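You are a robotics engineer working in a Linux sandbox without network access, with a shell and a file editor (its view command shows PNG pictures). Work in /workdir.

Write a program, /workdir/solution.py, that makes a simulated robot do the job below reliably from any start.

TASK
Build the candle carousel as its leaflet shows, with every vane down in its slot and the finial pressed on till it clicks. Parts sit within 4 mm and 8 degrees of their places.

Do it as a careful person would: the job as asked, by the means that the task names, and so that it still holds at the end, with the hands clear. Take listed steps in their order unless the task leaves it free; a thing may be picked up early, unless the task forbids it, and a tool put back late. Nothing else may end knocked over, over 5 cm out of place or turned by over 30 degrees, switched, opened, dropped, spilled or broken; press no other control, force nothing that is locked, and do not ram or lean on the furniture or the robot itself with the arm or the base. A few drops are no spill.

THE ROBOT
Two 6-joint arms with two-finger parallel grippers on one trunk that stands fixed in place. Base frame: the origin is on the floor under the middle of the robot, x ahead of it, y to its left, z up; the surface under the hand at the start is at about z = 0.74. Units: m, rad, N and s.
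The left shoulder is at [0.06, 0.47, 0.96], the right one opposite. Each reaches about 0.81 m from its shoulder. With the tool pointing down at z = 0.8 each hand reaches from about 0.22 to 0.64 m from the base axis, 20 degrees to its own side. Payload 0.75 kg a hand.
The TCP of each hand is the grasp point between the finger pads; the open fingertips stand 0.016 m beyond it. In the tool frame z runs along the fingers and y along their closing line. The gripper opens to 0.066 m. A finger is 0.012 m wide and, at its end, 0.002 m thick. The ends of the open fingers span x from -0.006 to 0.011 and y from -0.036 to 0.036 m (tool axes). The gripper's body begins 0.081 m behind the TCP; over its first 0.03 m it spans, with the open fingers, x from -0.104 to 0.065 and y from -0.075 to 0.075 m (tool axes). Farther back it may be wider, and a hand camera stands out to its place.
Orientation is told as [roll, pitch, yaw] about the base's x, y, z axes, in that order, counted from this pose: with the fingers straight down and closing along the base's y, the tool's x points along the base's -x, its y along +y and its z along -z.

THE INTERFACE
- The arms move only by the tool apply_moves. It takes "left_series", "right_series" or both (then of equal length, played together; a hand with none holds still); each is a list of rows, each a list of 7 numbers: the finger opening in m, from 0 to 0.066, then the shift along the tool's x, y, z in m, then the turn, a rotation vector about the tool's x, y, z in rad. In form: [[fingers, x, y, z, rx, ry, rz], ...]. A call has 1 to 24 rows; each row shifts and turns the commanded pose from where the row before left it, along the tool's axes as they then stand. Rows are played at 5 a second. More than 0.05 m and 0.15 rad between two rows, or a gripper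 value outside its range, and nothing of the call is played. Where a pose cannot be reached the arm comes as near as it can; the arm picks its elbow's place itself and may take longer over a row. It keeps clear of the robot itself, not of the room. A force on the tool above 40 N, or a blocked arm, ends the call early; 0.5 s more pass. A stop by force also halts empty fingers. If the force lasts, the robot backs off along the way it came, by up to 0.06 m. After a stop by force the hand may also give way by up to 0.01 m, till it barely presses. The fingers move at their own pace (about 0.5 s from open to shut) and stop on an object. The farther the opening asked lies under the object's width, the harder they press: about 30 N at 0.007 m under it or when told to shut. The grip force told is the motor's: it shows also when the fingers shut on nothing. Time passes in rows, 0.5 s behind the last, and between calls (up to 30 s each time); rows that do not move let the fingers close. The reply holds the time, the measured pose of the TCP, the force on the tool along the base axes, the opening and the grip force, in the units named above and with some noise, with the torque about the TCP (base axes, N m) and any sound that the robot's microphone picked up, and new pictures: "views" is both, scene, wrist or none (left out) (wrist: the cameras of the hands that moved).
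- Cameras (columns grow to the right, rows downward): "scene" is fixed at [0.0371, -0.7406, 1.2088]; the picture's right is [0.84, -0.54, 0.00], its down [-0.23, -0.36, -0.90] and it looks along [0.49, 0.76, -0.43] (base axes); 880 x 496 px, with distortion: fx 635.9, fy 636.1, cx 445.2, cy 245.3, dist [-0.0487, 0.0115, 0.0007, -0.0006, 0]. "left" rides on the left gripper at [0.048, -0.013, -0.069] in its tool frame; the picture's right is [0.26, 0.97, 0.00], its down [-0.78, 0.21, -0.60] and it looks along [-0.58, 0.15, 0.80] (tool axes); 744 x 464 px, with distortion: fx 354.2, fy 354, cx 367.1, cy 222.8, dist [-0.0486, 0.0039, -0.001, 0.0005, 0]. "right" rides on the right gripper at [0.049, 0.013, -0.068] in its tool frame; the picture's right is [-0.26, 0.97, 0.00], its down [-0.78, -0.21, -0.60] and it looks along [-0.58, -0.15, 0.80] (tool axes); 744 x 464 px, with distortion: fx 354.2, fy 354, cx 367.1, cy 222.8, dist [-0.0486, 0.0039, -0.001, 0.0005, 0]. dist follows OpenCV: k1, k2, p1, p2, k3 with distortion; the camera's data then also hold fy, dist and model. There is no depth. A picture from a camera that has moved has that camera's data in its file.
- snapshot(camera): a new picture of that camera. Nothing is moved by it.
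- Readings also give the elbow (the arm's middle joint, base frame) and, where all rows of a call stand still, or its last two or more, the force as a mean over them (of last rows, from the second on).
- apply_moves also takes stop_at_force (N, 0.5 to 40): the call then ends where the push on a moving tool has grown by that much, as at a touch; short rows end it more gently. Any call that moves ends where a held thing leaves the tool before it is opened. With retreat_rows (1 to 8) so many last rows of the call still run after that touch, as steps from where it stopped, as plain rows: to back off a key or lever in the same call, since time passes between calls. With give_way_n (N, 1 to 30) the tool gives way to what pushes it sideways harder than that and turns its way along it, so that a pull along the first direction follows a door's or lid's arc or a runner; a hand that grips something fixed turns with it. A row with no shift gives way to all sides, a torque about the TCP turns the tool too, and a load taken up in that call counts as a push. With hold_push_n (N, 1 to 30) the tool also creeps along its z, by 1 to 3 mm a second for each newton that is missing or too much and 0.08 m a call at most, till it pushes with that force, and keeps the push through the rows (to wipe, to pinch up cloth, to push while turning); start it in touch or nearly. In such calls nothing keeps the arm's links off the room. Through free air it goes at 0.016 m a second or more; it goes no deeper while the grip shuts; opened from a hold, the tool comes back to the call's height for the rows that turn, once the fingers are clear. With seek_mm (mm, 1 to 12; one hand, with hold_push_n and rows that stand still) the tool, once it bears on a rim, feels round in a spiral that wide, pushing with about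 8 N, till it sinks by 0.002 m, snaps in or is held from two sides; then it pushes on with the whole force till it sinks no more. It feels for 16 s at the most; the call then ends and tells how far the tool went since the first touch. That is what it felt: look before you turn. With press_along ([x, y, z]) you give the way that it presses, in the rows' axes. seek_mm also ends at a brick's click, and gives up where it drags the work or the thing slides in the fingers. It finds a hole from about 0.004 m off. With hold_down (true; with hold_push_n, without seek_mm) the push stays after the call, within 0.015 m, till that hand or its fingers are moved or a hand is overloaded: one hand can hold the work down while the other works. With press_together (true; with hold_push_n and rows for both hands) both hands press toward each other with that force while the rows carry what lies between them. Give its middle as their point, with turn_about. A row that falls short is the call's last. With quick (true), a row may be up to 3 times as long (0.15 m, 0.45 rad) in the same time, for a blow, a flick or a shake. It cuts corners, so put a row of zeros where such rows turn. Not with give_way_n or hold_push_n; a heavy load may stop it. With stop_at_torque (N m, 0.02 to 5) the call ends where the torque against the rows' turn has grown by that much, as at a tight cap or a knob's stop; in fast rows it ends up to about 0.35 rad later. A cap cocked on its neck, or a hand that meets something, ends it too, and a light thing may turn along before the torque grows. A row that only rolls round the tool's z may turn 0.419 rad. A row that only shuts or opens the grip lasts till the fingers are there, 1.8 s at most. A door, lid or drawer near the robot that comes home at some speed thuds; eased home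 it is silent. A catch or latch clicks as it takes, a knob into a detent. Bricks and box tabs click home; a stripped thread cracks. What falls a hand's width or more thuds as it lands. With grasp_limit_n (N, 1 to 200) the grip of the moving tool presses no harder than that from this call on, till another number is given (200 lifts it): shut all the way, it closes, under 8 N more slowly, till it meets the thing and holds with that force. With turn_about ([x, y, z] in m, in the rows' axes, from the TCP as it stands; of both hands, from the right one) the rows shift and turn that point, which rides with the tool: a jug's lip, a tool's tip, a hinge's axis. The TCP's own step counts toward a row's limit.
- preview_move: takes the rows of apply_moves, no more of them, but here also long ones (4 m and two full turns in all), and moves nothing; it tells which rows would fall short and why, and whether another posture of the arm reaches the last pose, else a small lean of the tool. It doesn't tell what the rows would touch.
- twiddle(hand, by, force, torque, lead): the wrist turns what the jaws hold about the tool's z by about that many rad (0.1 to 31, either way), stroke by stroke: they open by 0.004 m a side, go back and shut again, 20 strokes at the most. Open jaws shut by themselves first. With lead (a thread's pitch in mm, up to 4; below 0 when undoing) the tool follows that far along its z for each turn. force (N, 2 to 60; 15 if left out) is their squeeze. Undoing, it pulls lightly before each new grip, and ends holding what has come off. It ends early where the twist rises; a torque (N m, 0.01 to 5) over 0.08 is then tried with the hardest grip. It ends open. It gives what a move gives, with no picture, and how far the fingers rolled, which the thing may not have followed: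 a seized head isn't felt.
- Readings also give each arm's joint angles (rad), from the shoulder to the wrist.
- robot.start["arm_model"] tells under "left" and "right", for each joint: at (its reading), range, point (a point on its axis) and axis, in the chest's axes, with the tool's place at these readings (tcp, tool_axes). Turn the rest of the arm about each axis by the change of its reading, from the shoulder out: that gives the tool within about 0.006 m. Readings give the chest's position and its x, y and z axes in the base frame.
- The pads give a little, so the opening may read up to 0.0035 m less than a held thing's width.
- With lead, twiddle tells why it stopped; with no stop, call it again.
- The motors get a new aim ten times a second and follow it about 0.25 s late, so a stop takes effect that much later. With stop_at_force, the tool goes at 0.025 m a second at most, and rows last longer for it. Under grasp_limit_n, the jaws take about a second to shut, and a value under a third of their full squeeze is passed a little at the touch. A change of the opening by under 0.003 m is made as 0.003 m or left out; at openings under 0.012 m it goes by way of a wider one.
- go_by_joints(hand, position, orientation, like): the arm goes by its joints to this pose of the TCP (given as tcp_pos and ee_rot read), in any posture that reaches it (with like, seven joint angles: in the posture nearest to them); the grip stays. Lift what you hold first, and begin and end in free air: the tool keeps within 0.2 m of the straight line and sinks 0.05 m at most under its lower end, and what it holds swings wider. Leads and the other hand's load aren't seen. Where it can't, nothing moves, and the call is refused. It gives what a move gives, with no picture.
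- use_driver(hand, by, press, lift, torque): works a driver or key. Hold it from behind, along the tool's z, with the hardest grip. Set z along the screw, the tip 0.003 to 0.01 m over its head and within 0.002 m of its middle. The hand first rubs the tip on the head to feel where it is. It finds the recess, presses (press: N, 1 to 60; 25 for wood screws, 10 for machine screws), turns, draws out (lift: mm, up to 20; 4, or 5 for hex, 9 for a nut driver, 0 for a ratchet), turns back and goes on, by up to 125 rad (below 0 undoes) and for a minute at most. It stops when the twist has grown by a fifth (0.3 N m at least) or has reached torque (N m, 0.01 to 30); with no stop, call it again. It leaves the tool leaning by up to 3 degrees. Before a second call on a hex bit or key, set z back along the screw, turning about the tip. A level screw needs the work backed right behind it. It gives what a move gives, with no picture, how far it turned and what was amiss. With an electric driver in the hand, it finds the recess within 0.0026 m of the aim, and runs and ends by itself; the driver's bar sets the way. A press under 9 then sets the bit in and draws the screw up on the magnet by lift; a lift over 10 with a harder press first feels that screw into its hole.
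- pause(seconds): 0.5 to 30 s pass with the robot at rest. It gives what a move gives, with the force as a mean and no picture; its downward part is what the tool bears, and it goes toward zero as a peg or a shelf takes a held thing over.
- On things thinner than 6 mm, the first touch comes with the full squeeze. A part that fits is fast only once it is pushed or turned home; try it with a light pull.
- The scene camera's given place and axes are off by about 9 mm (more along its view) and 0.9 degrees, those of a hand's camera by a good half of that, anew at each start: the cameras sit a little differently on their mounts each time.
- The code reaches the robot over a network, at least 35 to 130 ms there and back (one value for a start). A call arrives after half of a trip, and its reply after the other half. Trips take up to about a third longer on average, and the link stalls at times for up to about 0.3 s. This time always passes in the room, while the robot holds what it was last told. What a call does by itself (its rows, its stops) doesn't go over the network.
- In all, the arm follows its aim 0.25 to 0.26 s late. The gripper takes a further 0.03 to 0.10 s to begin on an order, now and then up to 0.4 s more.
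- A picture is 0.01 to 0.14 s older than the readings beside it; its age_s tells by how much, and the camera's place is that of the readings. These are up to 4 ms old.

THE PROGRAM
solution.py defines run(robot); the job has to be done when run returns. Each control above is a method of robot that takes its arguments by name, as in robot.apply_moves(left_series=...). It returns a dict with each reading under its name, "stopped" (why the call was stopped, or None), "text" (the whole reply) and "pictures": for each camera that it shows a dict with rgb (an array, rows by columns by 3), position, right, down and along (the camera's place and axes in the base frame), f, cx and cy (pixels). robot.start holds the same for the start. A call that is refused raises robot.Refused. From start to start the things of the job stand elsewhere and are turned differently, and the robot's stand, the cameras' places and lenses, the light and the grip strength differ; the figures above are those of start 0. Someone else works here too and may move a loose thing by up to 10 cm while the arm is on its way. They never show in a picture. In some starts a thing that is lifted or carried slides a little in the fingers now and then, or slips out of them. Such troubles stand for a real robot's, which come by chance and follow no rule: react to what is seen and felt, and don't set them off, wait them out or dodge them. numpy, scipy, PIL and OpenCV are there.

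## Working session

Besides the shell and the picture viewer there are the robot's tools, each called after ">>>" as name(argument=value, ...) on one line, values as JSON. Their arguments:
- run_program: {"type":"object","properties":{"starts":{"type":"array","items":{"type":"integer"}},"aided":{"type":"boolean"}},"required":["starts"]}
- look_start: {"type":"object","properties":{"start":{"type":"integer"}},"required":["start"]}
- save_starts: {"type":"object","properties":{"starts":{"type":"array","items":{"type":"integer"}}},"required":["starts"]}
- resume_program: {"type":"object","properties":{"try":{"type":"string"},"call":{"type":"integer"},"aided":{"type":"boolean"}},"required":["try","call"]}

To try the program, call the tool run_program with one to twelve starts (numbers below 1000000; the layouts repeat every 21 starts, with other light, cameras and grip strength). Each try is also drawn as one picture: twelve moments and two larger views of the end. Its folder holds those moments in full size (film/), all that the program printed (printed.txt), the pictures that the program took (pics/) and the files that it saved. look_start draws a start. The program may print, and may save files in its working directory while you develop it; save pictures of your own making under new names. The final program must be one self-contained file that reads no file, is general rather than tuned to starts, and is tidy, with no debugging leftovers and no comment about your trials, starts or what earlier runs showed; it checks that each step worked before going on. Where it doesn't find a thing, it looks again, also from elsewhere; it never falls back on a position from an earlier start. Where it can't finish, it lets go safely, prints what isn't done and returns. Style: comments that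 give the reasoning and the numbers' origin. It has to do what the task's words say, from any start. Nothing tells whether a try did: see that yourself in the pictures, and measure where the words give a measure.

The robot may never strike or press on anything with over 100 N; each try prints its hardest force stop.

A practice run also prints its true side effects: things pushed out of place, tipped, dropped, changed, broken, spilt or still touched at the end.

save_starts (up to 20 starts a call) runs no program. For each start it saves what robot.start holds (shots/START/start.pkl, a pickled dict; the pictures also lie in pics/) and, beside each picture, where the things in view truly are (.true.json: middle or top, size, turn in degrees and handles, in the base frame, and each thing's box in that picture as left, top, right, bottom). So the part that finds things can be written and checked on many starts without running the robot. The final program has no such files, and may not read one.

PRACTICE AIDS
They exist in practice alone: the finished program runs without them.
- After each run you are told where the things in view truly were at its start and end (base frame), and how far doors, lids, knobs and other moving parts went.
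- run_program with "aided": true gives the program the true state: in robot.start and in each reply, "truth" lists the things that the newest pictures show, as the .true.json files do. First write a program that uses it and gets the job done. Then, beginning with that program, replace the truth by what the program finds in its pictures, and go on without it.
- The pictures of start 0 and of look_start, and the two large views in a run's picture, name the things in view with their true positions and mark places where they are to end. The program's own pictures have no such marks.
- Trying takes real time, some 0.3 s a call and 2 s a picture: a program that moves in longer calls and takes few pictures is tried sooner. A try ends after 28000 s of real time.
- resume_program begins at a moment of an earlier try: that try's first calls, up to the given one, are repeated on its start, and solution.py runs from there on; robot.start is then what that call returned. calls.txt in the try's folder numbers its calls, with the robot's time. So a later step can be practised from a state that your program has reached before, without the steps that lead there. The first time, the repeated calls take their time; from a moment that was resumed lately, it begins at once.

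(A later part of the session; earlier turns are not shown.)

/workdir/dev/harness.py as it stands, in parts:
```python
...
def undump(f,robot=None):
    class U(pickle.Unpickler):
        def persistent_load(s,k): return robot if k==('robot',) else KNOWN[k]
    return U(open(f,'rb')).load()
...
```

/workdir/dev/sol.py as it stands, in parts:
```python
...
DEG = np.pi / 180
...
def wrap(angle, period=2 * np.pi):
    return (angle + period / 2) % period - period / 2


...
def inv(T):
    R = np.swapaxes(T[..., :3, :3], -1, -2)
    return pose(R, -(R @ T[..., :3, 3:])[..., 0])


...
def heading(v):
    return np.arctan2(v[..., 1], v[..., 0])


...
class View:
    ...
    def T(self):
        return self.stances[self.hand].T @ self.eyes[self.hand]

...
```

```bash
cd /workdir && cat src/60_rig.py && sed -n 1,140p src/30_shape.py
```

```text
# ---------------------------------------------------------------------------------------------
# Driving the soft arms
# ---------------------------------------------------------------------------------------------

OPEN = .066
JOINT_SIGNS = {'left': np.array([-1, 1, 1, -1, 1, -1]), 'right': np.ones(6)}


def read_joints(reply, hand):
    """The joint angles; the TCP's place, which is read more finely, sharpens them."""
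    q = np.delete(reply[hand + '_joint angles'], 2) * JOINT_SIGNS[hand]
    T, told, J = forward(hand, q), read_pose(reply, hand), jacobian(hand, q)
    weighted = J.T / np.array([.1 * MM] * 3 + [.0012] * 3) ** 2
    return q + np.linalg.solve(weighted @ J + np.eye(6) / .0005 ** 2,
                               weighted @ np.r_[told[:3, 3] - T[:3, 3], rotvec(told @ inv(T))])


def gravity_levers(hand, q):
    """Roughly the torque (kg m) with which the arm's own weight turns each joint."""
    frames = link_frames(hand, q)
    levers = np.zeros(6)
    for last, mass, place in ((1, .8, (.02, 0, .2)), (2, .8, (0, 0, .15)), (5, 1., (-.02, 0, .09))):
        centre = apply(frames[last], np.array(place))
        for j in range(last + 1):
            levers[j] -= mass * cross(frames[j][:3, JOINT_AXES[j]], centre - frames[j][:3, 3])[2]
    return levers


class Arm:
    """Book-keeping for one arm. Joint angles are as read; `aim` is what the motors were told.

    Friction holds each joint until its aim is some way ahead of it. That lead is the sag under
    the arm's weight plus or minus the play, and a joint lands off it by the scatter. The
    figures come from step responses; what they miss is learnt as the arm moves."""

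    SAG = np.array([0, -.030, -.009, -.03, -.05, 0])
    PLAY = np.array([.003, .0106, .0055, .002, .0035, .004])
    PLAY_BY_LOAD = np.array([0, .0105, 0, 0, 0, 0])
    SCATTER = np.array([.0009, .002, .0025, .003, .0025, .0035])
    STIFFNESS = np.array([43, 265, 227, 78, 37, 10.])   # N m for each radian of lead

    def __init__(self, hand, calibration):
        self.hand, self.calibration = hand, calibration
        self.grip, self.stance, self.gain = OPEN, None, np.ones(3)
        self.aim, self.command, self.aim_known = None, None, False
        self.learnt = {1: np.zeros(6), -1: np.zeros(6)}

    @property
    def offsets(self):
        return self.calibration.offsets[self.hand]

    def lead(self, q, way=0):
        """How far ahead the aim must be to move each joint up (1), down (-1) or hold it (0)."""
        load = gravity_levers(self.hand, q)
        return (self.SAG * load + way * (self.PLAY + self.PLAY_BY_LOAD * abs(load))
                + (1 + way) / 2 * self.learnt[1] + (1 - way) / 2 * self.learnt[-1])

    def learn(self, end, ways):
        """Correct the leads by how a move has ended. A free move ends within 6 mm and 17 mrad; beyond
        that the arm has met something, or the robot has cut rows short, and the aim is in doubt."""
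        miss = between(forward(self.hand, end), forward(self.hand, self.stance.q))
        self.aim_known &= bool(norm(miss[:3]) < 6 * MM and norm(miss[3:]) < .017)
        for way, learnt in self.learnt.items() if self.aim_known else ():
            learnt[:] = np.clip(learnt + (ways == way) * .2 * np.clip(end - self.stance.q, -.005, .005), -.008, .008)

    def take_aim(self, aim, known):
        self.aim, self.command, self.aim_known = aim, forward(self.hand, aim), known

    def rows(self, aims):
        """The rows that lead from the present aim through the given ones."""
        rows = []
        for aim in aims:
            step = between(self.command, forward(self.hand, aim))
            parts = int(max(norm(step[:3]) / .045, norm(step[3:]) / .135)) + 1
            for T in forward(self.hand, np.linspace(self.aim, aim, parts + 1)[1:]):
                # Rows are rounded on their way. Each makes up for the last, or the errors would add up.
                step = between(self.command, T)
                step = np.r_[step[:3].round(4), step[3:].round(3)]
                rows.append([float(self.grip)] + step.tolist())
                self.command = self.command @ twist(step)
            self.aim = np.array(aim)
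        return rows

    def aims(self, path):
        """Aims that make the joints run along a path, and the way that each has gone last."""
        aims, way, turned_at = [], np.zeros(6), self.stance.q
        for q, ahead in zip(path, np.vstack([path[1:], path[-1:]])):
            # A joint is driven once it has a noticeable way to go, here or in the next row.
            driven = abs(ahead - turned_at) > .0004
            way = np.where(driven, np.sign(ahead - turned_at), way)
            turned_at = np.where(driven, q, turned_at)
            aims.append(np.where(way, q + self.lead(q, way), self.aim))
        return aims, way

    def smoothed(self, aims, way):
        """The robot renews its motors' aims only once they are 1 mm or 9 mrad off, and then with a
        jerk. Short steps keep the jerks small, and a quiver of the last joint keeps them coming."""
        steps = np.vstack([np.linspace(a, b, int(abs(b - a).max() / .004) + 2)[1:] for a, b in zip([self.aim] + aims, aims)])
        steps[:-1, 5] += .012 * way * (-1) ** np.arange(len(steps) - 1, 0, -1)
        return steps


class Trouble(Exception):
    """Something didn't go as planned; the step is taken up again from what is seen then."""


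class Rig:
    """Both arms and their cameras, in the calibrated frame."""

    def __init__(self, robot):
        self.robot, self.calibration, self.snaps = robot, Calibration(), 0
        self.arms = {hand: Arm(hand, self.calibration) for hand in HANDS}
        self.note(robot.start)
        for arm in self.arms.values():
            arm.take_aim(arm.stance.q + arm.lead(arm.stance.q), False)

    def listen(self, reply):
        self.snaps += any(word in str(reply.get('heard')) for word in ('snap', 'click'))
        return reply

    def note(self, reply):
        self.reply = self.listen(reply)
        for hand, arm in self.arms.items():
            q = read_joints(reply, hand)
            arm.stance = Stance(hand, q, reply[hand + '_opening'], self.calibration.tool(hand, q))

    @property
    def stances(self):
        return {hand: arm.stance for hand, arm in self.arms.items()}

    def tool(self, hand):
        return self.arms[hand].stance.T

    def joints(self, hand):
        return self.arms[hand].stance.q + self.calibration.offsets[hand]

    def fix_aim(self, hand):
        """Rows only change the aim; where it isn't known, this sets it to hold the arm as it is."""
        arm = self.arms[hand]
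        if not arm.aim_known:
            aim = arm.stance.q + arm.lead(arm.stance.q)
            T = forward(hand, aim)
            angles = Rotation.from_matrix((T @ POINTING_DOWN)[:3, :3]).as_euler('xyz')
            try:
                self.note(self.robot.go_by_joints(hand=hand, position=T[:3, 3].tolist(), orientation=angles.tolist(),
                                                  like=list(self.reply[hand + '_joint angles'])))
                arm.take_aim(aim, not self.reply['stopped'])
            except self.robot.Refused:
                pass

    def play(self, aims, **options):
        """Send aims to one hand or both; it is a trouble if they don't run to their end."""
        rows = {hand: self.arms[hand].rows(aims[hand]) for hand in aims}
        count = max(map(len, rows.values()))
        rows = {h: r + [[float(self.arms[h].grip)] + [0.] * 6] * (count - len(r)) for h, r in rows.items()}
        for k in range(0, count, 24):
            try:
                self.note(self.robot.apply_moves(**{h + '_series': r[k:k + 24] for h, r in rows.items()}, **options))
                fault = self.reply['stopped'] or next(
                    (line for line in self.reply['text'].splitlines() if 'short' in line or 'reach' in line), None)
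            except self.robot.Refused as refusal:
                fault = 'a move was refused (%s)' % refusal
            if fault:
                # The robot then goes on from where it has got to.
                for hand in rows:
                    self.arms[hand].take_aim(self.arms[hand].stance.q, False)
                raise Trouble(fault)

    def follow(self, paths, learn=True, fine=False):
        """Run along paths of true joint angles; then take the lead off, or the joints creep on."""
        aims, ways, ends = {}, {}, {}
        for hand, path in paths.items():
            self.fix_aim(hand)
            arm, path = self.arms[hand], path - self.calibration.offsets[hand]
            (aims[hand], ways[hand]), ends[hand] = arm.aims(path), path[-1]
            aims[hand] += [aims[hand][-1], np.where(ways[hand], path[-1] + arm.lead(path[-1]), arm.aim)]
            if fine:
                aims[hand] = arm.smoothed(aims[hand], ways[hand][5] or 1)
        self.play(aims)
        for hand in paths if learn else ():
            self.arms[hand].learn(ends[hand], ways[hand])

    def straight(self, hand, goal, step, **options):
        """Move the tool along a straight line, in steps that shorten towards its end."""
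        start = self.tool(hand)
        way = between(start, goal)
        count = max(norm(way[:3]), .15 * norm(way[3:])) / step
        path = inverse(hand, blend(start, goal, np.sin(np.linspace(0, np.pi / 2, int(1.5 * count) + 3)[1:])))
        if abs(np.diff(np.vstack([self.joints(hand), path]), axis=0)).max() > .7:
            raise Trouble('the arm cannot follow a straight line here')
        self.follow({hand: path}, **options)

    def arc(self, hand, point):
        """How a point on the tool moves for each radian of the shoulder."""
        return jacobian(hand, self.joints(hand), apply(self.tool(hand), point))[:3, 1]

    def settle(self, hand, goal, point, within, tries, height=1., lever=.012):
        """Correct the last millimetres till a point on the tool is at its place; gives what is left.

        Each correction drives only those joints that gain more than their own scatter costs.
        Errors along the shoulder's arc count by the factor `height`, turns by `lever`."""
        arm, errors = self.arms[hand], [np.inf] * 3
        for attempt in range(tries + 1):
            T, arc = self.tool(hand), unit(self.arc(hand, point))
            scale = np.diag([1, 1, 1, lever, lever, lever])
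            scale[:3, :3] -= (1 - height) * np.outer(arc, arc)
            error = scale @ np.r_[apply(goal, point) - apply(T, point), rotvec(goal @ inv(T))]
            errors.append(norm(error))
            # A large error that three corrections haven't lessened means that something is in the way.
            if errors[-1] < within or attempt == tries or min(errors[-3:]) > max(2.5 * MM, .7 * errors[-4]):
                return errors[-1]
            J = scale @ jacobian(hand, self.joints(hand), apply(T, point))
            chosen = np.array(list(itertools.product((0, 1), repeat=6)))[1:]
            Jc = J * chosen[:, None]
            steps = np.linalg.solve(Jc.transpose(0, 2, 1) @ Jc + 1e-4 * np.eye(6), (error @ Jc)[..., None])[..., 0]
            costs = norm(error - steps @ J.T) ** 2 + .7 * (norm(Jc * arm.SCATTER) ** 2).sum(1)
            self.follow({hand: self.joints(hand) + np.outer((.5, 1), steps[costs.argmin()])}, fine=True)

    def sink(self, hand, point, depth, **options):
        """Lower a point on the tool by the shoulder alone, so that no other joint's scatter comes in."""
        fractions = np.linspace(0, 1, int(abs(depth) / (1.5 * MM)) + 3)[1:]
        turns = np.outer(fractions, np.eye(6)[1] * -depth / self.arc(hand, point)[2])
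        self.follow({hand: self.joints(hand) + turns}, fine=True, **options)

    def press(self, hand, goal, point, force):
        """Push a point on the tool straight down. An aim that simply lay below it would push the soft
        arm sideways too; so each joint is given the lead that makes its own share of the force."""
        self.fix_aim(hand)
        arm, q = self.arms[hand], inverse(hand, goal)
        J = jacobian(hand, q, apply(goal, point))
        way = -np.sign(np.linalg.inv(J)[:, 2]) * (force > 0)
        aim = q - arm.offsets + arm.lead(q, way) - force * J[2] / arm.STIFFNESS
        self.play({hand: list(np.linspace(arm.aim, aim, 8)[1:]) + [aim] * 3})

    def fingers(self, hand, opening, **options):
        arm = self.arms[hand]
        arm.grip = float(np.clip(opening, 0, OPEN))
        self.play({hand: [arm.aim] * 2}, **options)
        return arm.stance.opening

    def look(self, *hands):
        return [self.view(hand, self.listen(self.robot.snapshot(camera=hand))['pictures'][hand]) for hand in hands]

    def view(self, hand, picture):
        view = View(picture, hand, self.stances, self.calibration.eyes, self.arms[hand].gain)
        self.arms[hand].gain = view.gain
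        return view
# ---------------------------------------------------------------------------------------------
# Shapes: their outlines as a camera sees them, what they hide, and points on their surface
# ---------------------------------------------------------------------------------------------

MOST_PLANES = 18


def spaced(length, step):
    n = max(1, int(round(length / step)))
    return (np.arange(n) + .5) / n


def spread_out(P, count):
    """Indices of points that cover the given ones evenly."""
    chosen, gap = [], norm(P - P.mean(0))
    for _ in range(min(count, len(P))):
        chosen.append(gap.argmax())
        gap = np.minimum(gap if len(chosen) > 1 else np.inf, norm(P - P[chosen[-1]]))
    return chosen


class Piece:
    """Part of a shape. Rows of `edges`: point, direction, the two faces' normals, colour."""

    def __init__(self):
        self.edges, self.limbs, self.hulls, self.skin = [], [], [], []

    def add_edge(self, P, along, n1, n2, colour):
        self.edges.append(np.hstack(np.broadcast_arrays(P, along, n1, n2) + (np.full((len(P), 1), colour),)))

    def add_skin(self, P, normal, colour):
        self.skin.append(np.hstack(np.broadcast_arrays(P, normal) + (np.full((len(P), 1), colour),)))


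class Turned(Piece):
    """A solid of revolution; the profile (radius, height) runs outwards, up and back in."""

    def __init__(self, colour, profile, at=(0, 0, 0), step=1.5):
        super().__init__()
        at, profile = np.array(at, float), np.array(profile, float)
        steps = np.diff(profile, axis=0)
        normals = unit(steps[:, ::-1] * [1, -1])

        def ring(radius, height, fractions):
            out = np.c_[np.cos(2 * np.pi * fractions), np.sin(2 * np.pi * fractions), 0 * fractions]
            return at + radius * out + height * EZ, out

        for k, ((r, z), (dr, dz), (nr, nz)) in enumerate(zip(profile, steps, normals)):
            if k and r > 0 and angle_between(np.r_[normals[k - 1], 0], [nr, nz, 0]) > 25 * DEG:
                P, out = ring(r, z, spaced(max(2 * np.pi * r, 10 * step), step))
                before = normals[k - 1, 0] * out + normals[k - 1, 1] * EZ
                self.add_edge(P, cross(EZ, out), before, nr * out + nz * EZ, colour)
            if dz > 0:
                for t in spaced(np.hypot(dr, dz), step):
                    self.limbs.append([at[0], at[1], at[2] + z + t * dz, r + t * dr, nr, nz, colour])
                corners = np.arange(16) / 16
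                self.hulls.append(np.vstack([ring(r, z, corners)[0], ring(r + dr, z + dz, corners)[0]]))
            if dz >= 0:
                for t in spaced(np.hypot(dr, dz), 2 * step):
                    P, out = ring(r + t * dr, z + t * dz, spaced(max(2 * np.pi * (r + t * dr), 12 * step), 2 * step))
                    self.add_skin(P, nr * out + nz * EZ, colour)


class Solid(Piece):
    """The convex solid round the given corners."""

    def __init__(self, colour, corners, step=1.5):
        super().__init__()
        corners = np.array(corners, float)
        hull = ConvexHull(corners)
        self.hulls.append(corners)
        normals = hull.equations[:, :3]
        for i, (face, neighbours) in enumerate(zip(hull.simplices, hull.neighbors)):
            for k, j in enumerate(neighbours):
                if j > i and angle_between(normals[i], normals[j]) > 1 * DEG:
                    a, b = corners[np.delete(face, k)]
                    self.add_edge(a + np.outer(spaced(norm(b - a), step), b - a), unit(b - a),
                                  normals[i], normals[j], colour)
        for plane in distinct(hull.equations):
            u = unit(cross(plane[:3], EX if abs(plane[0]) < .9 else EY))
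            axes = np.array([u, cross(plane[:3], u)])
            flat = corners[abs(corners @ plane[:3] + plane[3]) < 1e-3] @ axes.T
            if len(flat):
                spans = [lo + (hi - lo) * spaced(hi - lo, 2 * step) for lo, hi in zip(flat.min(0), flat.max(0))]
                P = np.c_[tuple(grid(*spans))] @ axes - plane[3] * plane[:3]
                self.add_skin(P[(P @ normals.T + hull.equations[:, 3]).max(1) < 1e-3], plane[:3], colour)


class Hole(Piece):
    """The rim of a hole in a level face; its corners run anticlockwise seen from outside."""

    def __init__(self, colour, corners, facing=EZ, step=1.5):
        super().__init__()
        corners = np.array(corners, float)
        for a, b in zip(corners, np.roll(corners, -1, 0)):
            along = unit(b - a)
            self.add_edge(a + np.outer(spaced(norm(b - a), step), b - a), along, facing, cross(facing, along), colour)


def distinct(planes):
    return planes[np.unique(planes.round(4) + 0., axis=0, return_index=True)[1]]


def box(x, y, z):
    return np.array(list(itertools.product(x, y, z)), float)


def circle(radius, z, at=(0, 0), n=16, start=0.):
    a = start + np.arange(n) * 2 * np.pi / n
    return np.c_[at[0] + radius * np.cos(a), at[1] + radius * np.sin(a), np.full(n, z)]


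class Shape:
    """A rigid thing made of pieces. These are given in millimetres, and kept in metres."""

    def __init__(self, *pieces, feelers=256):
        def gather(name, width, lengths):
            rows = np.vstack([np.zeros((0, width))] + [r for p in pieces for r in getattr(p, name)])
            rows[:, :lengths] *= MM
            return rows

        self.edges, self.limbs, self.skin = gather('edges', 13, 3), gather('limbs', 7, 4), gather('skin', 7, 3)
        self.hulls = hulls = [h * MM for p in pieces for h in p.hulls]
        self.corners, self.feelers = np.vstack(hulls), feelers
        self.planes = np.tile([0, 0, 0, -1.], (len(hulls), MOST_PLANES, 1))
        for planes, corners in zip(self.planes, hulls):
            found = distinct(ConvexHull(corners / MM).equations) * [1, 1, 1, MM]
            planes[:len(found)] = found
        self.centres = np.array([(h.min(0) + h.max(0)) / 2 for h in hulls])
        self.radii = np.array([norm(h - c).max() for h, c in zip(hulls, self.centres)])
        self.middle = (self.corners.min(0) + self.corners.max(0)) / 2
        self.radius = norm(self.corners - self.middle).max()
        # What lies inside another piece is no part of the surface.
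        self.edges = self.edges[self.distance(self.edges[:, :3]) > -.2 * MM]
        self.skin = self.skin[self.distance(self.skin[:, :3] + .4 * MM * self.skin[:, 3:6]) > 0]

    @cached_property
    def bunches(self):
        """So many `feelers` spread over the surface, in bunches of 16, with their bounding balls."""
        P = np.vstack([self.corners, self.edges[:, :3], self.skin[:, :3]])
```

```bash
cd /workdir && cat dev/harness.py dev/t_feas.py dev/t_seats.py dev/t_g.py dev/ed.py
```

```text
"""Development wrapper: logs, checkpoints, stored views."""
import os;os.environ['OMP_NUM_THREADS']=os.environ['OPENBLAS_NUM_THREADS']='1'
import sys,time,pickle,traceback,glob,io
sys.path.insert(0,'/workdir/dev')
import sol
from sol import *
np.set_printoptions(precision=1,suppress=True,linewidth=220)
KNOWN={('kind',n):k for n,k in KINDS.items()};KNOWN.update({('shape',n):k.shape for n,k in KINDS.items()})
IDS={id(v):k for k,v in KNOWN.items()}
class Rec:
    def __init__(s,robot,n=0): s._r=robot;s.start=robot.start;s.Refused=robot.Refused;s.n=n;s.t=robot.start.get('t',0);s.truth=None
    def __getattr__(s,k):
        def f(**kw):
            s.n+=1;r=getattr(s._r,k)(**kw);s.t=r.get('t',s.t)
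            if r.get('truth'): s.truth=r['truth']
            t=r.get('text','');x=[l for l in t.splitlines() if any(w in l.lower() for w in('sound','heard','click','thud','short','left the tool'))]
            if r.get('stopped') or x: log('   !',k,r.get('stopped'),x)
            return r
        return f
class P(pickle.Pickler):
    def persistent_id(s,o): return ('robot',) if isinstance(o,Rec) else IDS.get(id(o))
def dump(o,f):
    with open(f,'wb') as h: P(h).dump(o)
def undump(f,robot=None):
    class U(pickle.Unpickler):
        def persistent_load(s,k): return robot if k==('robot',) else KNOWN[k]
    return U(open(f,'rb')).load()
def _gs(s):
    d={k:v for k,v in s.__dict__.items() if k!='smooth'};d['rgb']=cv2.imencode('.png',d['rgb'])[1];return d
def _ss(s,d):
    s.__dict__.update(d)
    if s.rgb.ndim<3: s.rgb=cv2.imdecode(s.rgb,1)
View.__getstate__=_gs;View.__setstate__=_ss
R=None;LOG=None
def log(*a,show=False):
    global LOG
    if LOG is None: LOG=open('log.txt','w')
    print('%4d %4.0f'%(R.n,R.t) if R else '',*a,file=LOG,flush=True)
    if show: print('%d %.0f'%(R.n,R.t),*a,flush=True)
def mm(x): return np.r_[x[:3]*1e3,x[3:]/DEG]
def wrapm(cls,name):
    def deco(f):
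        orig=getattr(cls,name);setattr(cls,name,lambda self,*a,**k:f(orig,self,*a,**k))
    return deco
STATE={'m':0}
@wrapm(Watch,'measure')
def _(orig,s,views,spreads,hand,*a,**k):
    b0={b:b.T for b in spreads};STATE['m']+=1;nm='m_%04d.pkl'%R.n
    P_=orig(s,views,spreads,hand,*a,**k)
    o=' '.join('%s %.2f/%d %s'%(b.kind.name,b.match,b.points,mm(between(T,b.T))) for b,T in b0.items())
    if len(b0)>1:
        X=[b.pose(s.rig.stances) for b in b0];o=o[:0]+' '.join('%s %.2f/%d d%.1f'%(b.kind.name,b.match,b.points,norm(between(T,b.T)[:3])*1e3) for b,T in b0.items())+' rel %s'%mm(between(X[1],X[0]))
    st=[mm(between(x.T,T))[:3] for x,T in P_.items() if isinstance(x,Stance) and x is not s.arms[hand].stance]
    log('   fit',hand[0],len(views),o,*st)
    dump((views,list(spreads),s.things,{x:T for x,T in P_.items() if isinstance(x,Stance)},b0,spreads),nm);return P_
@wrapm(Rig,'settle')
def _(orig,s,hand,goal,point,*a,**k):
    n=R.n;r=orig(s,hand,goal,point,*a,**k);log('   settle',hand[0],R.n-n,'%.2f'%(r*1e3),(apply(s.tool(hand),point)-apply(goal,point))*1e3);return r
@wrapm(Rig,'sink')
def _(orig,s,hand,point,depth,**k):
    p=apply(s.tool(hand),point);orig(s,hand,point,depth,**k);log('   sink %.1f'%(depth*1e3),(apply(s.tool(hand),point)-p)*1e3,'F',np.array(s.reply[hand+'_ft_force']))
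@wrapm(Rig,'straight')
def _(orig,s,hand,goal,*a,**k):
    orig(s,hand,goal,*a,**k);log('   straight',hand[0],(s.tool(hand)-goal)[:3,3]*1e3,'F',np.array(s.reply[hand+'_ft_force']),'o %.1f'%(s.reply[hand+'_opening']*1e3))
@wrapm(Rig,'fingers')
def _(orig,s,hand,o,**k):
    r=orig(s,hand,o,**k);log('   fingers',hand[0],'%.1f->%.1f'%(o*1e3,r*1e3),s.reply[hand+'_grasp_force']);return r
@wrapm(Hands,'pick')
def _(orig,s,part,hand,grip,T):
    log(' pick',part.kind.name,hand,part.T[:3,3]*1e3,'up',part.T[2,:3],'w %.1f cost %.1f tilt %.0f skew %.0f'%(grip.width[0]*1e3,grip.cost[0],np.arccos(-T[2,2])/DEG,norm(between(grip.G[0],grip.open_at[0])[3:])/DEG),'at',apply(grip.G[0],PADS)*1e3);return orig(s,part,hand,grip,T)
@wrapm(Hands,'hand_over')
def _(orig,s,part,T,held,taken):
    checkpoint(s);log(' handover',part.hand,T[:3,3]*1e3,'w %.1f'%(taken.width[0]*1e3),'at',apply(taken.G[0],PADS)*1e3);return orig(s,part,T,held,taken)
@wrapm(Mounting,'run')
def _(orig,s):
    checkpoint(s.job);log(' mount',s.part.kind.name,s.hand,s.seat[:3,3]*1e3,'tilt %.0f'%(np.arccos(-s.tool_at(0)[2,2])/DEG));return orig(s)
@wrapm(Job,'confirm')
def _(orig,s,step,part,*a):
    seats=s.free_seats(step);r=orig(s,step,part,*a);T=inv(s.support(step).T)@part.T;log(' mounted' if r else ' NOT mounted',part.kind.name,mm(between(step.nearest(seats,T),T)),'%.2f'%part.match);return r
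@wrapm(Job,'recover')
def _(orig,s,t):
    log(traceback.format_exc(limit=-3).replace('/workdir/dev/','')[-420:] if 0 else '',' TROUBLE',t,[f.name for f in traceback.extract_tb(t.__traceback__) if f.name not in('_','<lambda>')][1:]);checkpoint(s,'tr');STATE['t']=STATE.get('t',0)+1
    if STATE['t']>STATE.get('most',99): raise RuntimeError('enough')
    import contextlib
    with contextlib.redirect_stdout(io.StringIO()): return orig(s,t)
@wrapm(Hands,'put_down')
def _(orig,s,part):
    log(' put down',part.kind.name,part.hand);return orig(s,part)
@wrapm(Watch,'forget')
def _(orig,s,b):
    orig(s,b);log(' forget',b.kind.name,s.lost[-1].middle*1e3)
@wrapm(Job,'bring')
def _(orig,s,*a):
    checkpoint(s);return orig(s,*a)
@wrapm(Watch,'detect')
def _(orig,s,views,P_,least):
    dump((views,s.things,P_,least),'d_%04d.pkl'%R.n);n=len(s.things);orig(s,views,P_,least);log(' detect',len(views),' '.join('%s %.2f'%(b.kind.name[:4],b.match)+(' %s up %.2f'%(b.T[:3,3]*1e3,b.T[2,2]) if n else '') for b in s.things[n:]),'missing',s.missing())
@wrapm(Rig,'press')
def _(orig,s,hand,goal,point,F):
    orig(s,hand,goal,point,F);log('   press',F,'F',np.array(s.reply[hand+'_ft_force']),(s.tool(hand)-goal)[:3,3]*1e3,'snaps',s.snaps)
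@wrapm(Job,'inspect')
def _(orig,s):
    checkpoint(s);log(' inspect');return orig(s)
Rig.snaps=0
MOVES=[]
@wrapm(Rig,'follow')
def _(orig,s,paths,**k):
    pre={h:(s.arms[h].stance.q.copy(),s.arms[h].aim.copy(),{w:v.copy() for w,v in s.arms[h].learnt.items()},s.arms[h].aims(p-s.arms[h].offsets)) for h,p in paths.items()}
    orig(s,paths,**k)
    for h,p in paths.items():
        a=s.arms[h];q0,a0,L,(aims,way)=pre[h]
        MOVES.append(dict(n=R.n,h=h,q0=q0,a0=a0,L=L,aims=np.array(aims),way=way,path=p-a.offsets,q=a.stance.q,aim=a.aim,learn=k.get('learn',True),grip=a.grip))
def checkpoint(job,name='ck'):
    rp=job.rig.reply;job.rig.reply={k:v for k,v in rp.items() if k!='pictures' and k not in HANDS and k!='scene'};dump(job,name+'_%04d.pkl'%R.n);job.rig.reply=rp
def start(robot):
    """-> job, resumed"""
    global R
    if robot.start.get('t',0)>1:
        run,n=open('/workdir/resume.txt').read().split();R=Rec(robot,int(n));job=undump('/workdir/runs/%s/ck_%04d.pkl'%(run,int(n)),R)
        log('resume; tcp diff',[(np.array(robot.start[h+'_tcp_pos'])-job.rig.reply[h+'_tcp_pos'])*1e3 for h in HANDS] if 'left_tcp_pos' in robot.start else '-');return job,True
    R=Rec(robot);return Job(R),False
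def guarded(f):
    t=time.process_time()
    try: f()
    except Exception as e: log(traceback.format_exc(limit=-4));log('FAILED',repr(e),show=True)
    pickle.dump(MOVES,open('moves.pkl','wb'));log('cpu %.0f'%(time.process_time()-t),show=True)
from harness import *
def first(s):
    run='024' if s>=10 else '022'
    return undump(sorted(glob.glob('/workdir/runs/%s_start%d/ck_*.pkl'%(run,s)))[0])
def ghost(job,upto):
    """solids of the carousel built up to (not including) step index, loose parts of those steps gone"""
    P={'base':job.base.T};placed=[];gone=set()
    for st in STEPS[:upto]:
        gone.add(st.kind.name)
        for T in P[st.support]@st.seats: placed.append((st.kind.shape,T));P[st.kind.name]=T
    return placed,gone,P
def solids(job,upto,part,wary):
    placed,gone,P=ghost(job,upto)
    return Solids(placed+[(b.shape,b.T) for b in job.things+job.around+wary*job.doubtful if b is not part and (not b.kind or b.kind.name not in gone-{'vane'})])
def cost(job,sol,part,skewed):
    r=Route(job.arms,part.kind,sol,np.eye(4)[None],0,[],0)
    return min(r.picks(h,part,skewed).cost.min(initial=99) for h in HANDS)
if __name__=='__main__':
  for s in map(int,sys.argv[1:]):
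    job=first(s);print('==',s,'base',job.base.T[:2,3]*1e3,'missing',job.missing())
    for k,st in enumerate(STEPS):
        if k==6: continue
        for part in job.loose(st.kind.name):
            c=cost(job,solids(job,k,part,True),part,False)
            if c>3:
                print('  ',part.kind.name,part.middle*1e3,'x',part.T[:3,0].round(1).tolist(),'up',part.T[2,:3].round(2).tolist(),'due:',*['%.1f'%cost(job,solids(job,k,part,w),part,sk) for w,sk in((1,0),(1,1),(0,1))],' start:',*['%.1f'%cost(job,solids(job,0,part,w),part,sk) for w,sk in((1,0),(1,1),(0,1))],flush=True)
from t_feas import *
def report(job,name):
    out=[]
    for k,st in enumerate(STEPS):
        placed,gone,P=ghost(job,k);sup=P[st.support];row=[]
        spins=(0,60) if st.kind.name=='tree' else (0,20,40) if st.kind.name=='vane' else (0,)
        for a in spins:
          for i,seat in enumerate(st.seats):
            S=sup@turn(2,a*DEG)
            pl=[(sh,T) for sh,T in placed if sh is not VANE]+[(VANE,S@T) for T in (STEPS[6].seats if k>6 else [])]+[(VANE,S@T) for T in (STEPS[7].seats if k>7 else [])]
            sol=Solids(pl+[(b.shape,b.T) for b in [job.base]+job.around+job.doubtful])
            row.append(min(holding(sol,arm,st.kind,GRIPS[st.kind.name],S@seat,st.entries[0]+HOVER)[0].cost.min() for arm in job.arms.values()))
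        out.append(st.kind.name[:2]+' '+' '.join('%.1f'%c if c<99 else 'X' for c in row))
    print(name,job.base.T[:2,3]*1e3,' | '.join(out),flush=True)
if __name__=='__main__':
  for s in map(int,sys.argv[1:]): report(first(s),s)
from t_feas import *
ALONG=turn(2,90*DEG)
EDGE=pose(BLADE,np.zeros(3))
def edge(x,depth):
    w=2*np.interp(x+5,*BLADE_OUTLINE.T);return pinches((x,0,11.9),w,2,EDGE,BOTH,(depth,),15)
rim=grips_on(VANE,*[pinches(apply(BLADE,np.array([x,y,0.])),2.2,1.5,ON_BLADE,BOTH,(11,),15) for x,w in ((70,11),(56,8),(40,5),(80,0)) for y in {w,-w}])
sets={'old':GRIPS['vane'],'rim':rim}
print({k:len(v) for k,v in sets.items()})
def skew(self,count,most=35):
    grips = self[DICE.integers(len(self), size=count)]
    skews = unit(DICE.normal(size=(count, 3)) * (1, .5, 1)) * DICE.uniform(8, most, (count, 1)) * DEG
    grips.open_at = grips.G @ shift(PADS) @ pose(rotation(skews), np.zeros(3)) @ shift(-PADS)
    grips.opening = np.minimum(grips.opening + DICE.uniform(0,.03,count) * norm(skews), OPEN)
    grips.cost = grips.cost + .5 + 8 * norm(skews) ** 2
    return grips
for s,c in ((13,(649,67)),(17,(666,66)),(17,(623,204)),(14,(236,372)),(15,(286,311))):
    job=first(s);part=min(job.loose('vane'),key=lambda b:norm(b.middle[:2]*1e3-c));print(s,c)
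    for n,g in sets.items():
      for k,w in ((7,1),(7,0),(0,1),(0,0)):
        t=time.time();G=skew(g,20000);G,T=holding(solids(job,k,part,w),job.arms['left'],part.kind,G,part.T,LIFT);ok=G.cost<NEVER;G,T=G[np.nonzero(ok)[0]],T[ok]
        r=G.room(part.shape) if len(G) else np.zeros(0);good=r>2*MM
        print('   ',n,k,w,len(G),good.sum(),'%.1f'%G.cost[good].min(initial=99),'skew',np.sort(norm(between(G.G,G.open_at)[:,3:])[good])[:3]/DEG if good.any() else '','%.1fs'%(time.time()-t),flush=True)
def sub(p,*pairs):
    import glob
    p=glob.glob('/workdir/src/%s*'%p)[0] if p[0].isdigit() else p
    s=open(p).read()
    for a,b in zip(pairs[::2],pairs[1::2]):
        assert s.count(a)==1,(p,a,s.count(a));s=s.replace(a,b)
    open(p,'w').write(s)
def cut(p,a,b,new):
    import glob
    p=glob.glob('/workdir/src/%s*'%p)[0] if p[0].isdigit() else p
    s=open(p).read();assert s.count(a)==1,(p,a,s.count(a));i=s.index(a);j=s.index(b,i) if b else len(s)
    open(p,'w').write(s[:i]+new+s[j:])
```

```bash
cd /workdir && sed -n 140,195p src/30_shape.py && sed -n 1,45p src/55_find.py && grep -n "turns" src/55_find.py && grep -n "JOINT_LOW\|JOINT_HIGH" src/*.py && grep -h "no clear way" runs/024_start*/log.txt | cut -c1-150 | head -30; grep -l "no clear way" runs/024_start*/log.txt
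```

```text
        P = np.vstack([self.corners, self.edges[:, :3], self.skin[:, :3]])
        corners = np.unique(self.corners, axis=0)[:self.feelers // 4 * (not len(self.limbs))]
        P = np.vstack([corners, P[spread_out(P, self.feelers - len(corners))]])
        P = np.resize(P, (1, self.feelers, 3))
        while P.shape[1] > 16:
            P = np.array([B[np.argsort(B[:, np.ptp(B, axis=0).argmax()])] for B in P]).reshape(2 * len(P), -1, 3)
        centres = (P.min(1) + P.max(1)) / 2
        return P, centres, norm(P - centres[:, None]).max(1)

    def distance(self, P):
        """Signed distance of points from the surface (too small, if anything, near corners)."""
        nearest = np.full(P.shape[:-1], np.inf)
        for planes in self.planes:
            planes = planes[norm(planes[:, :3]) > 0]
            nearest = np.minimum(nearest, (P @ planes[:, :3].T + planes[:, 3]).max(-1))
        return nearest

    def outline(self, eye):
        """Edges that face the eye: points, directions, outward normals, colours, and whether
        each borders on the background rather than on another face."""
        P, along, n1, n2 = (self.edges[:, k:k + 3] for k in (0, 3, 6, 9))
        to_eye = unit(eye - P)
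        c1, c2 = (n1 * to_eye).sum(1), (n2 * to_eye).sum(1)
        border = c1 * c2 < 0
        # A face seen almost edge-on puts two edges on one another; the inner one is left out.
        keep = border | ((np.minimum(c1, c2) > .2) & ((n1 * n2).sum(1) < .8))
        found = [(P[keep], along[keep], (n1 + n2)[keep], self.edges[keep, 12], border[keep])]
        axis, radius, nr, nz, colour = self.limbs[:, :3], *self.limbs[:, 3:].T
        to_eye = eye - axis
        cosine = (radius - to_eye[:, 2] * nz / nr) / np.maximum(norm(to_eye[:, :2]), 1e-6)
        keep = abs(cosine) < .98
        for side in (1, -1):
            a = heading(to_eye[keep]) + side * np.arccos(cosine[keep])
            out = np.c_[np.cos(a), np.sin(a), 0 * a]
            normal = nr[keep, None] * out + nz[keep, None] * EZ
            found.append((axis[keep] + radius[keep, None] * out, cross(normal, cross(EZ, out)), normal,
                          colour[keep], np.ones(len(a), bool)))
        return [np.concatenate(column) for column in zip(*found)]

    def hides(self, P, eye, margin=-.12 * MM):
        """Which points are hidden from the eye by this shape, grown by the margin."""
        hidden = np.zeros(len(P), bool)
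        ray = P - eye
        length, to_centre = norm(ray), self.centres - eye
        ahead = np.clip(ray @ to_centre.T / length[:, None], 0, length[:, None])
        aside = (to_centre ** 2).sum(1) - 2 * ahead * (ray @ to_centre.T) / length[:, None] + ahead ** 2
        i, k = np.nonzero(aside < (self.radii + max(margin, 0)) ** 2)
        if len(i):
            height = (self.planes[..., :3] @ eye + self.planes[..., 3] - margin)[k]
            slope = (self.planes[k, :, :3] @ ray[i, :, None])[..., 0]
            with np.errstate(divide='ignore', invalid='ignore'):
                at = -height / slope
            enter = np.where(slope < 0, at, 0).max(1)
            leave = np.where(slope > 0, at, 1).min(1)
            hidden[i[np.maximum(enter, 0) < np.minimum(leave, 1)]] = True
        return hidden
# ---------------------------------------------------------------------------------------------
# Finding things: colours of several views meet in a volume, shapes are searched for in it, and
# the edges in the pictures decide
# ---------------------------------------------------------------------------------------------

TABLE = .74
DICE = np.random.default_rng(0)


class Kind:
    """A sort of thing. It is the same after 1 / `fold` of a turn about its z axis (0: after any
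    turn); `likes` are the moves that colours alone may not tell apart."""

    def __init__(self, name, shape, count, fold, likes=(), fixed=False):
        self.name, self.shape, self.count, self.fold, self.fixed = name, shape, count, fold, fixed
        self.likes, self.turns = [np.eye(4), *likes], turn(2, np.linspace(0, 2 * np.pi, fold or 48, False))
        self.marks = shape.skin[spread_out(shape.skin[:, :3], 20), :3]
        # Probes want a colour just inside the shape, and not 6 mm outside. White is the table's too.
        colours, areas = np.unique(shape.skin[shape.skin[:, 6] != WHITE, 6], return_counts=True)
        rows = []
        for colour, share in zip(colours, areas ** .5 / (areas ** .5).sum()):
            skin = shape.skin[shape.skin[:, 6] == colour]
            for depth, worth, count in ((-1 * MM, 1, 48), (6 * MM, -.7, 32)):
                P = skin[:, :3] + depth * skin[:, 3:6]
                P = P[shape.distance(P) > depth - 1 * MM]
                P = P[spread_out(P, int(count * share) + 4)]
                rows.append(np.c_[P, np.full((len(P), 2), (colour, worth * share / len(P)))])
        rows = np.vstack(rows)
        self.probes, self.colours, self.worths = rows[:, :3], rows[:, 3].astype(int), rows[:, 4]

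    def spread(self, distance):
        """The spread of a pose whose points may all be off by about that distance."""
        squares = ((self.shape.corners - self.shape.middle) ** 2).mean(0)
        turns = np.minimum(distance / np.sqrt(squares.sum() - squares), .3)
        return np.r_[distance, distance, distance, turns * ((.02, .02, 1) if self.fixed else 1)]


class Volume:
    """How well each cell of a box in the room agrees with each colour in the views."""

    STEP = 3 * MM

    def __init__(self, views, low, high, known, mat):
        self.mat = mat
        self.low, self.size = np.array(low), np.ceil((np.array(high) - low) / self.STEP).astype(int)
16:        self.likes, self.turns = [np.eye(4), *likes], turn(2, np.linspace(0, 2 * np.pi, fold or 48, False))
34:        turns = np.minimum(distance / np.sqrt(squares.sum() - squares), .3)
35:        return np.r_[distance, distance, distance, turns * ((.02, .02, 1) if self.fixed else 1)]
src/10_geom.py:138:JOINT_LOW = np.array([-3.054, -1.815, .035, -3.054, -1.833, -3.054])
src/10_geom.py:139:JOINT_HIGH = np.array([3.054, 1.222, 3.107, 3.054, 2.199, 3.054])
src/70_room.py:60:    spare = np.minimum(read - JOINT_LOW, JOINT_HIGH - read) - (.04, .02, .04, .08, .05, .08)
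 936 2064   TROUBLE there is no clear way for the left arm ['bring', 'run', 'approach', 'go']
 936 2064   TROUBLE there is no clear way for the left arm ['bring', 'run', 'approach', 'go']
 936 2064   TROUBLE there is no clear way for the left arm ['bring', 'run', 'approach', 'go']
1686 4199   TROUBLE there is no clear way for the right arm ['bring', 'run', 'approach', 'go']
1686 4199   TROUBLE there is no clear way for the right arm ['bring', 'run', 'approach', 'go']
1864 4672   TROUBLE there is no clear way for the left arm ['bring', 'pick', 'go']
1931 4897   TROUBLE there is no clear way for the left arm ['bring', 'pick', 'go']
    raise Trouble('there is no clear way for the %s arm' % hand)
sol.Trouble: there is no clear way for the left arm
1298 3093   TROUBLE there is no clear way for the left arm ['bring', 'pick', 'go']
    raise Trouble('there is no clear way for the %s arm' % hand)
sol.Trouble: there is no clear way for the left arm
  96  257   TROUBLE there is no clear way for the left arm ['bring', 'run', 'approach', 'go']
 965 2053   TROUBLE there is no clear way for the right arm ['bring', 'run', 'approach', 'go']
 965 2053   TROUBLE there is no clear way for the right arm ['bring', 'run', 'approach', 'go']
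 965 2053   TROUBLE there is no clear way for the right arm ['bring', 'run', 'approach', 'go']
 965 2053   TROUBLE there is no clear way for the right arm ['bring', 'run', 'approach', 'go']
runs/024_start13/log.txt
runs/024_start17/log.txt
runs/024_start18/log.txt
runs/024_start19/log.txt
runs/024_start20/log.txt
```

```bash
cd /workdir && cat > dev/t_h.py <<'E'
from harness import *
for d in sorted(glob.glob('/workdir/runs/02[2-4]_start*')):
    f=sorted(glob.glob(d+'/ck_*.pkl'))
    if not f: continue
    job=undump(f[-1]);m={b.kind.name:b for b in job.mounted}
    if 'hub' in m:
        print(d[14:],'base %.0f'%(heading(job.base.T[:3,0])/DEG),'platter/base %.0f'%(wrap(heading((inv(job.base.T)@m['platter'].T)[:3,0]),120*DEG)/DEG),'hub/platter %.0f'%(wrap(heading((inv(m['platter'].T)@m['hub'].T)[:3,0])-30*DEG,60*DEG)/DEG),'hub world %.0f'%(wrap(heading(m['hub'].T[:3,0]),120*DEG)/DEG),len(job.mounted))
E
./py dev/t_h.py
```

```text
022_start2 base -0 platter/base 4 hub/platter -20 hub world -46 14
022_start3 base 0 platter/base 1 hub/platter 1 hub world 32 17
022_start4 base 0 platter/base 0 hub/platter -13 hub world -43 19
022_start6 base 1 platter/base 2 hub/platter 4 hub world -24 20
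022_start9 base -0 platter/base -4 hub/platter 6 hub world -27 17
024_start10 base -0 platter/base 4 hub/platter -2 hub world -28 20
024_start11 base -0 platter/base -3 hub/platter -3 hub world 23 20
024_start12 base 0 platter/base 3 hub/platter -1 hub world -28 20
024_start13 base -1 platter/base 0 hub/platter 0 hub world -30 18
024_start14 base -0 platter/base 5 hub/platter -30 hub world 5 18
024_start15 base 0 platter/base 4 hub/platter -5 hub world 30 18
024_start16 base 2 platter/base 9 hub/platter -3 hub world 37 13
024_start17 base 0 platter/base 4 hub/platter 4 hub world -22 16
024_start18 base 0 platter/base 5 hub/platter -0 hub world -25 18
024_start20 base -0 platter/base 4 hub/platter 2 hub world -24 20
```

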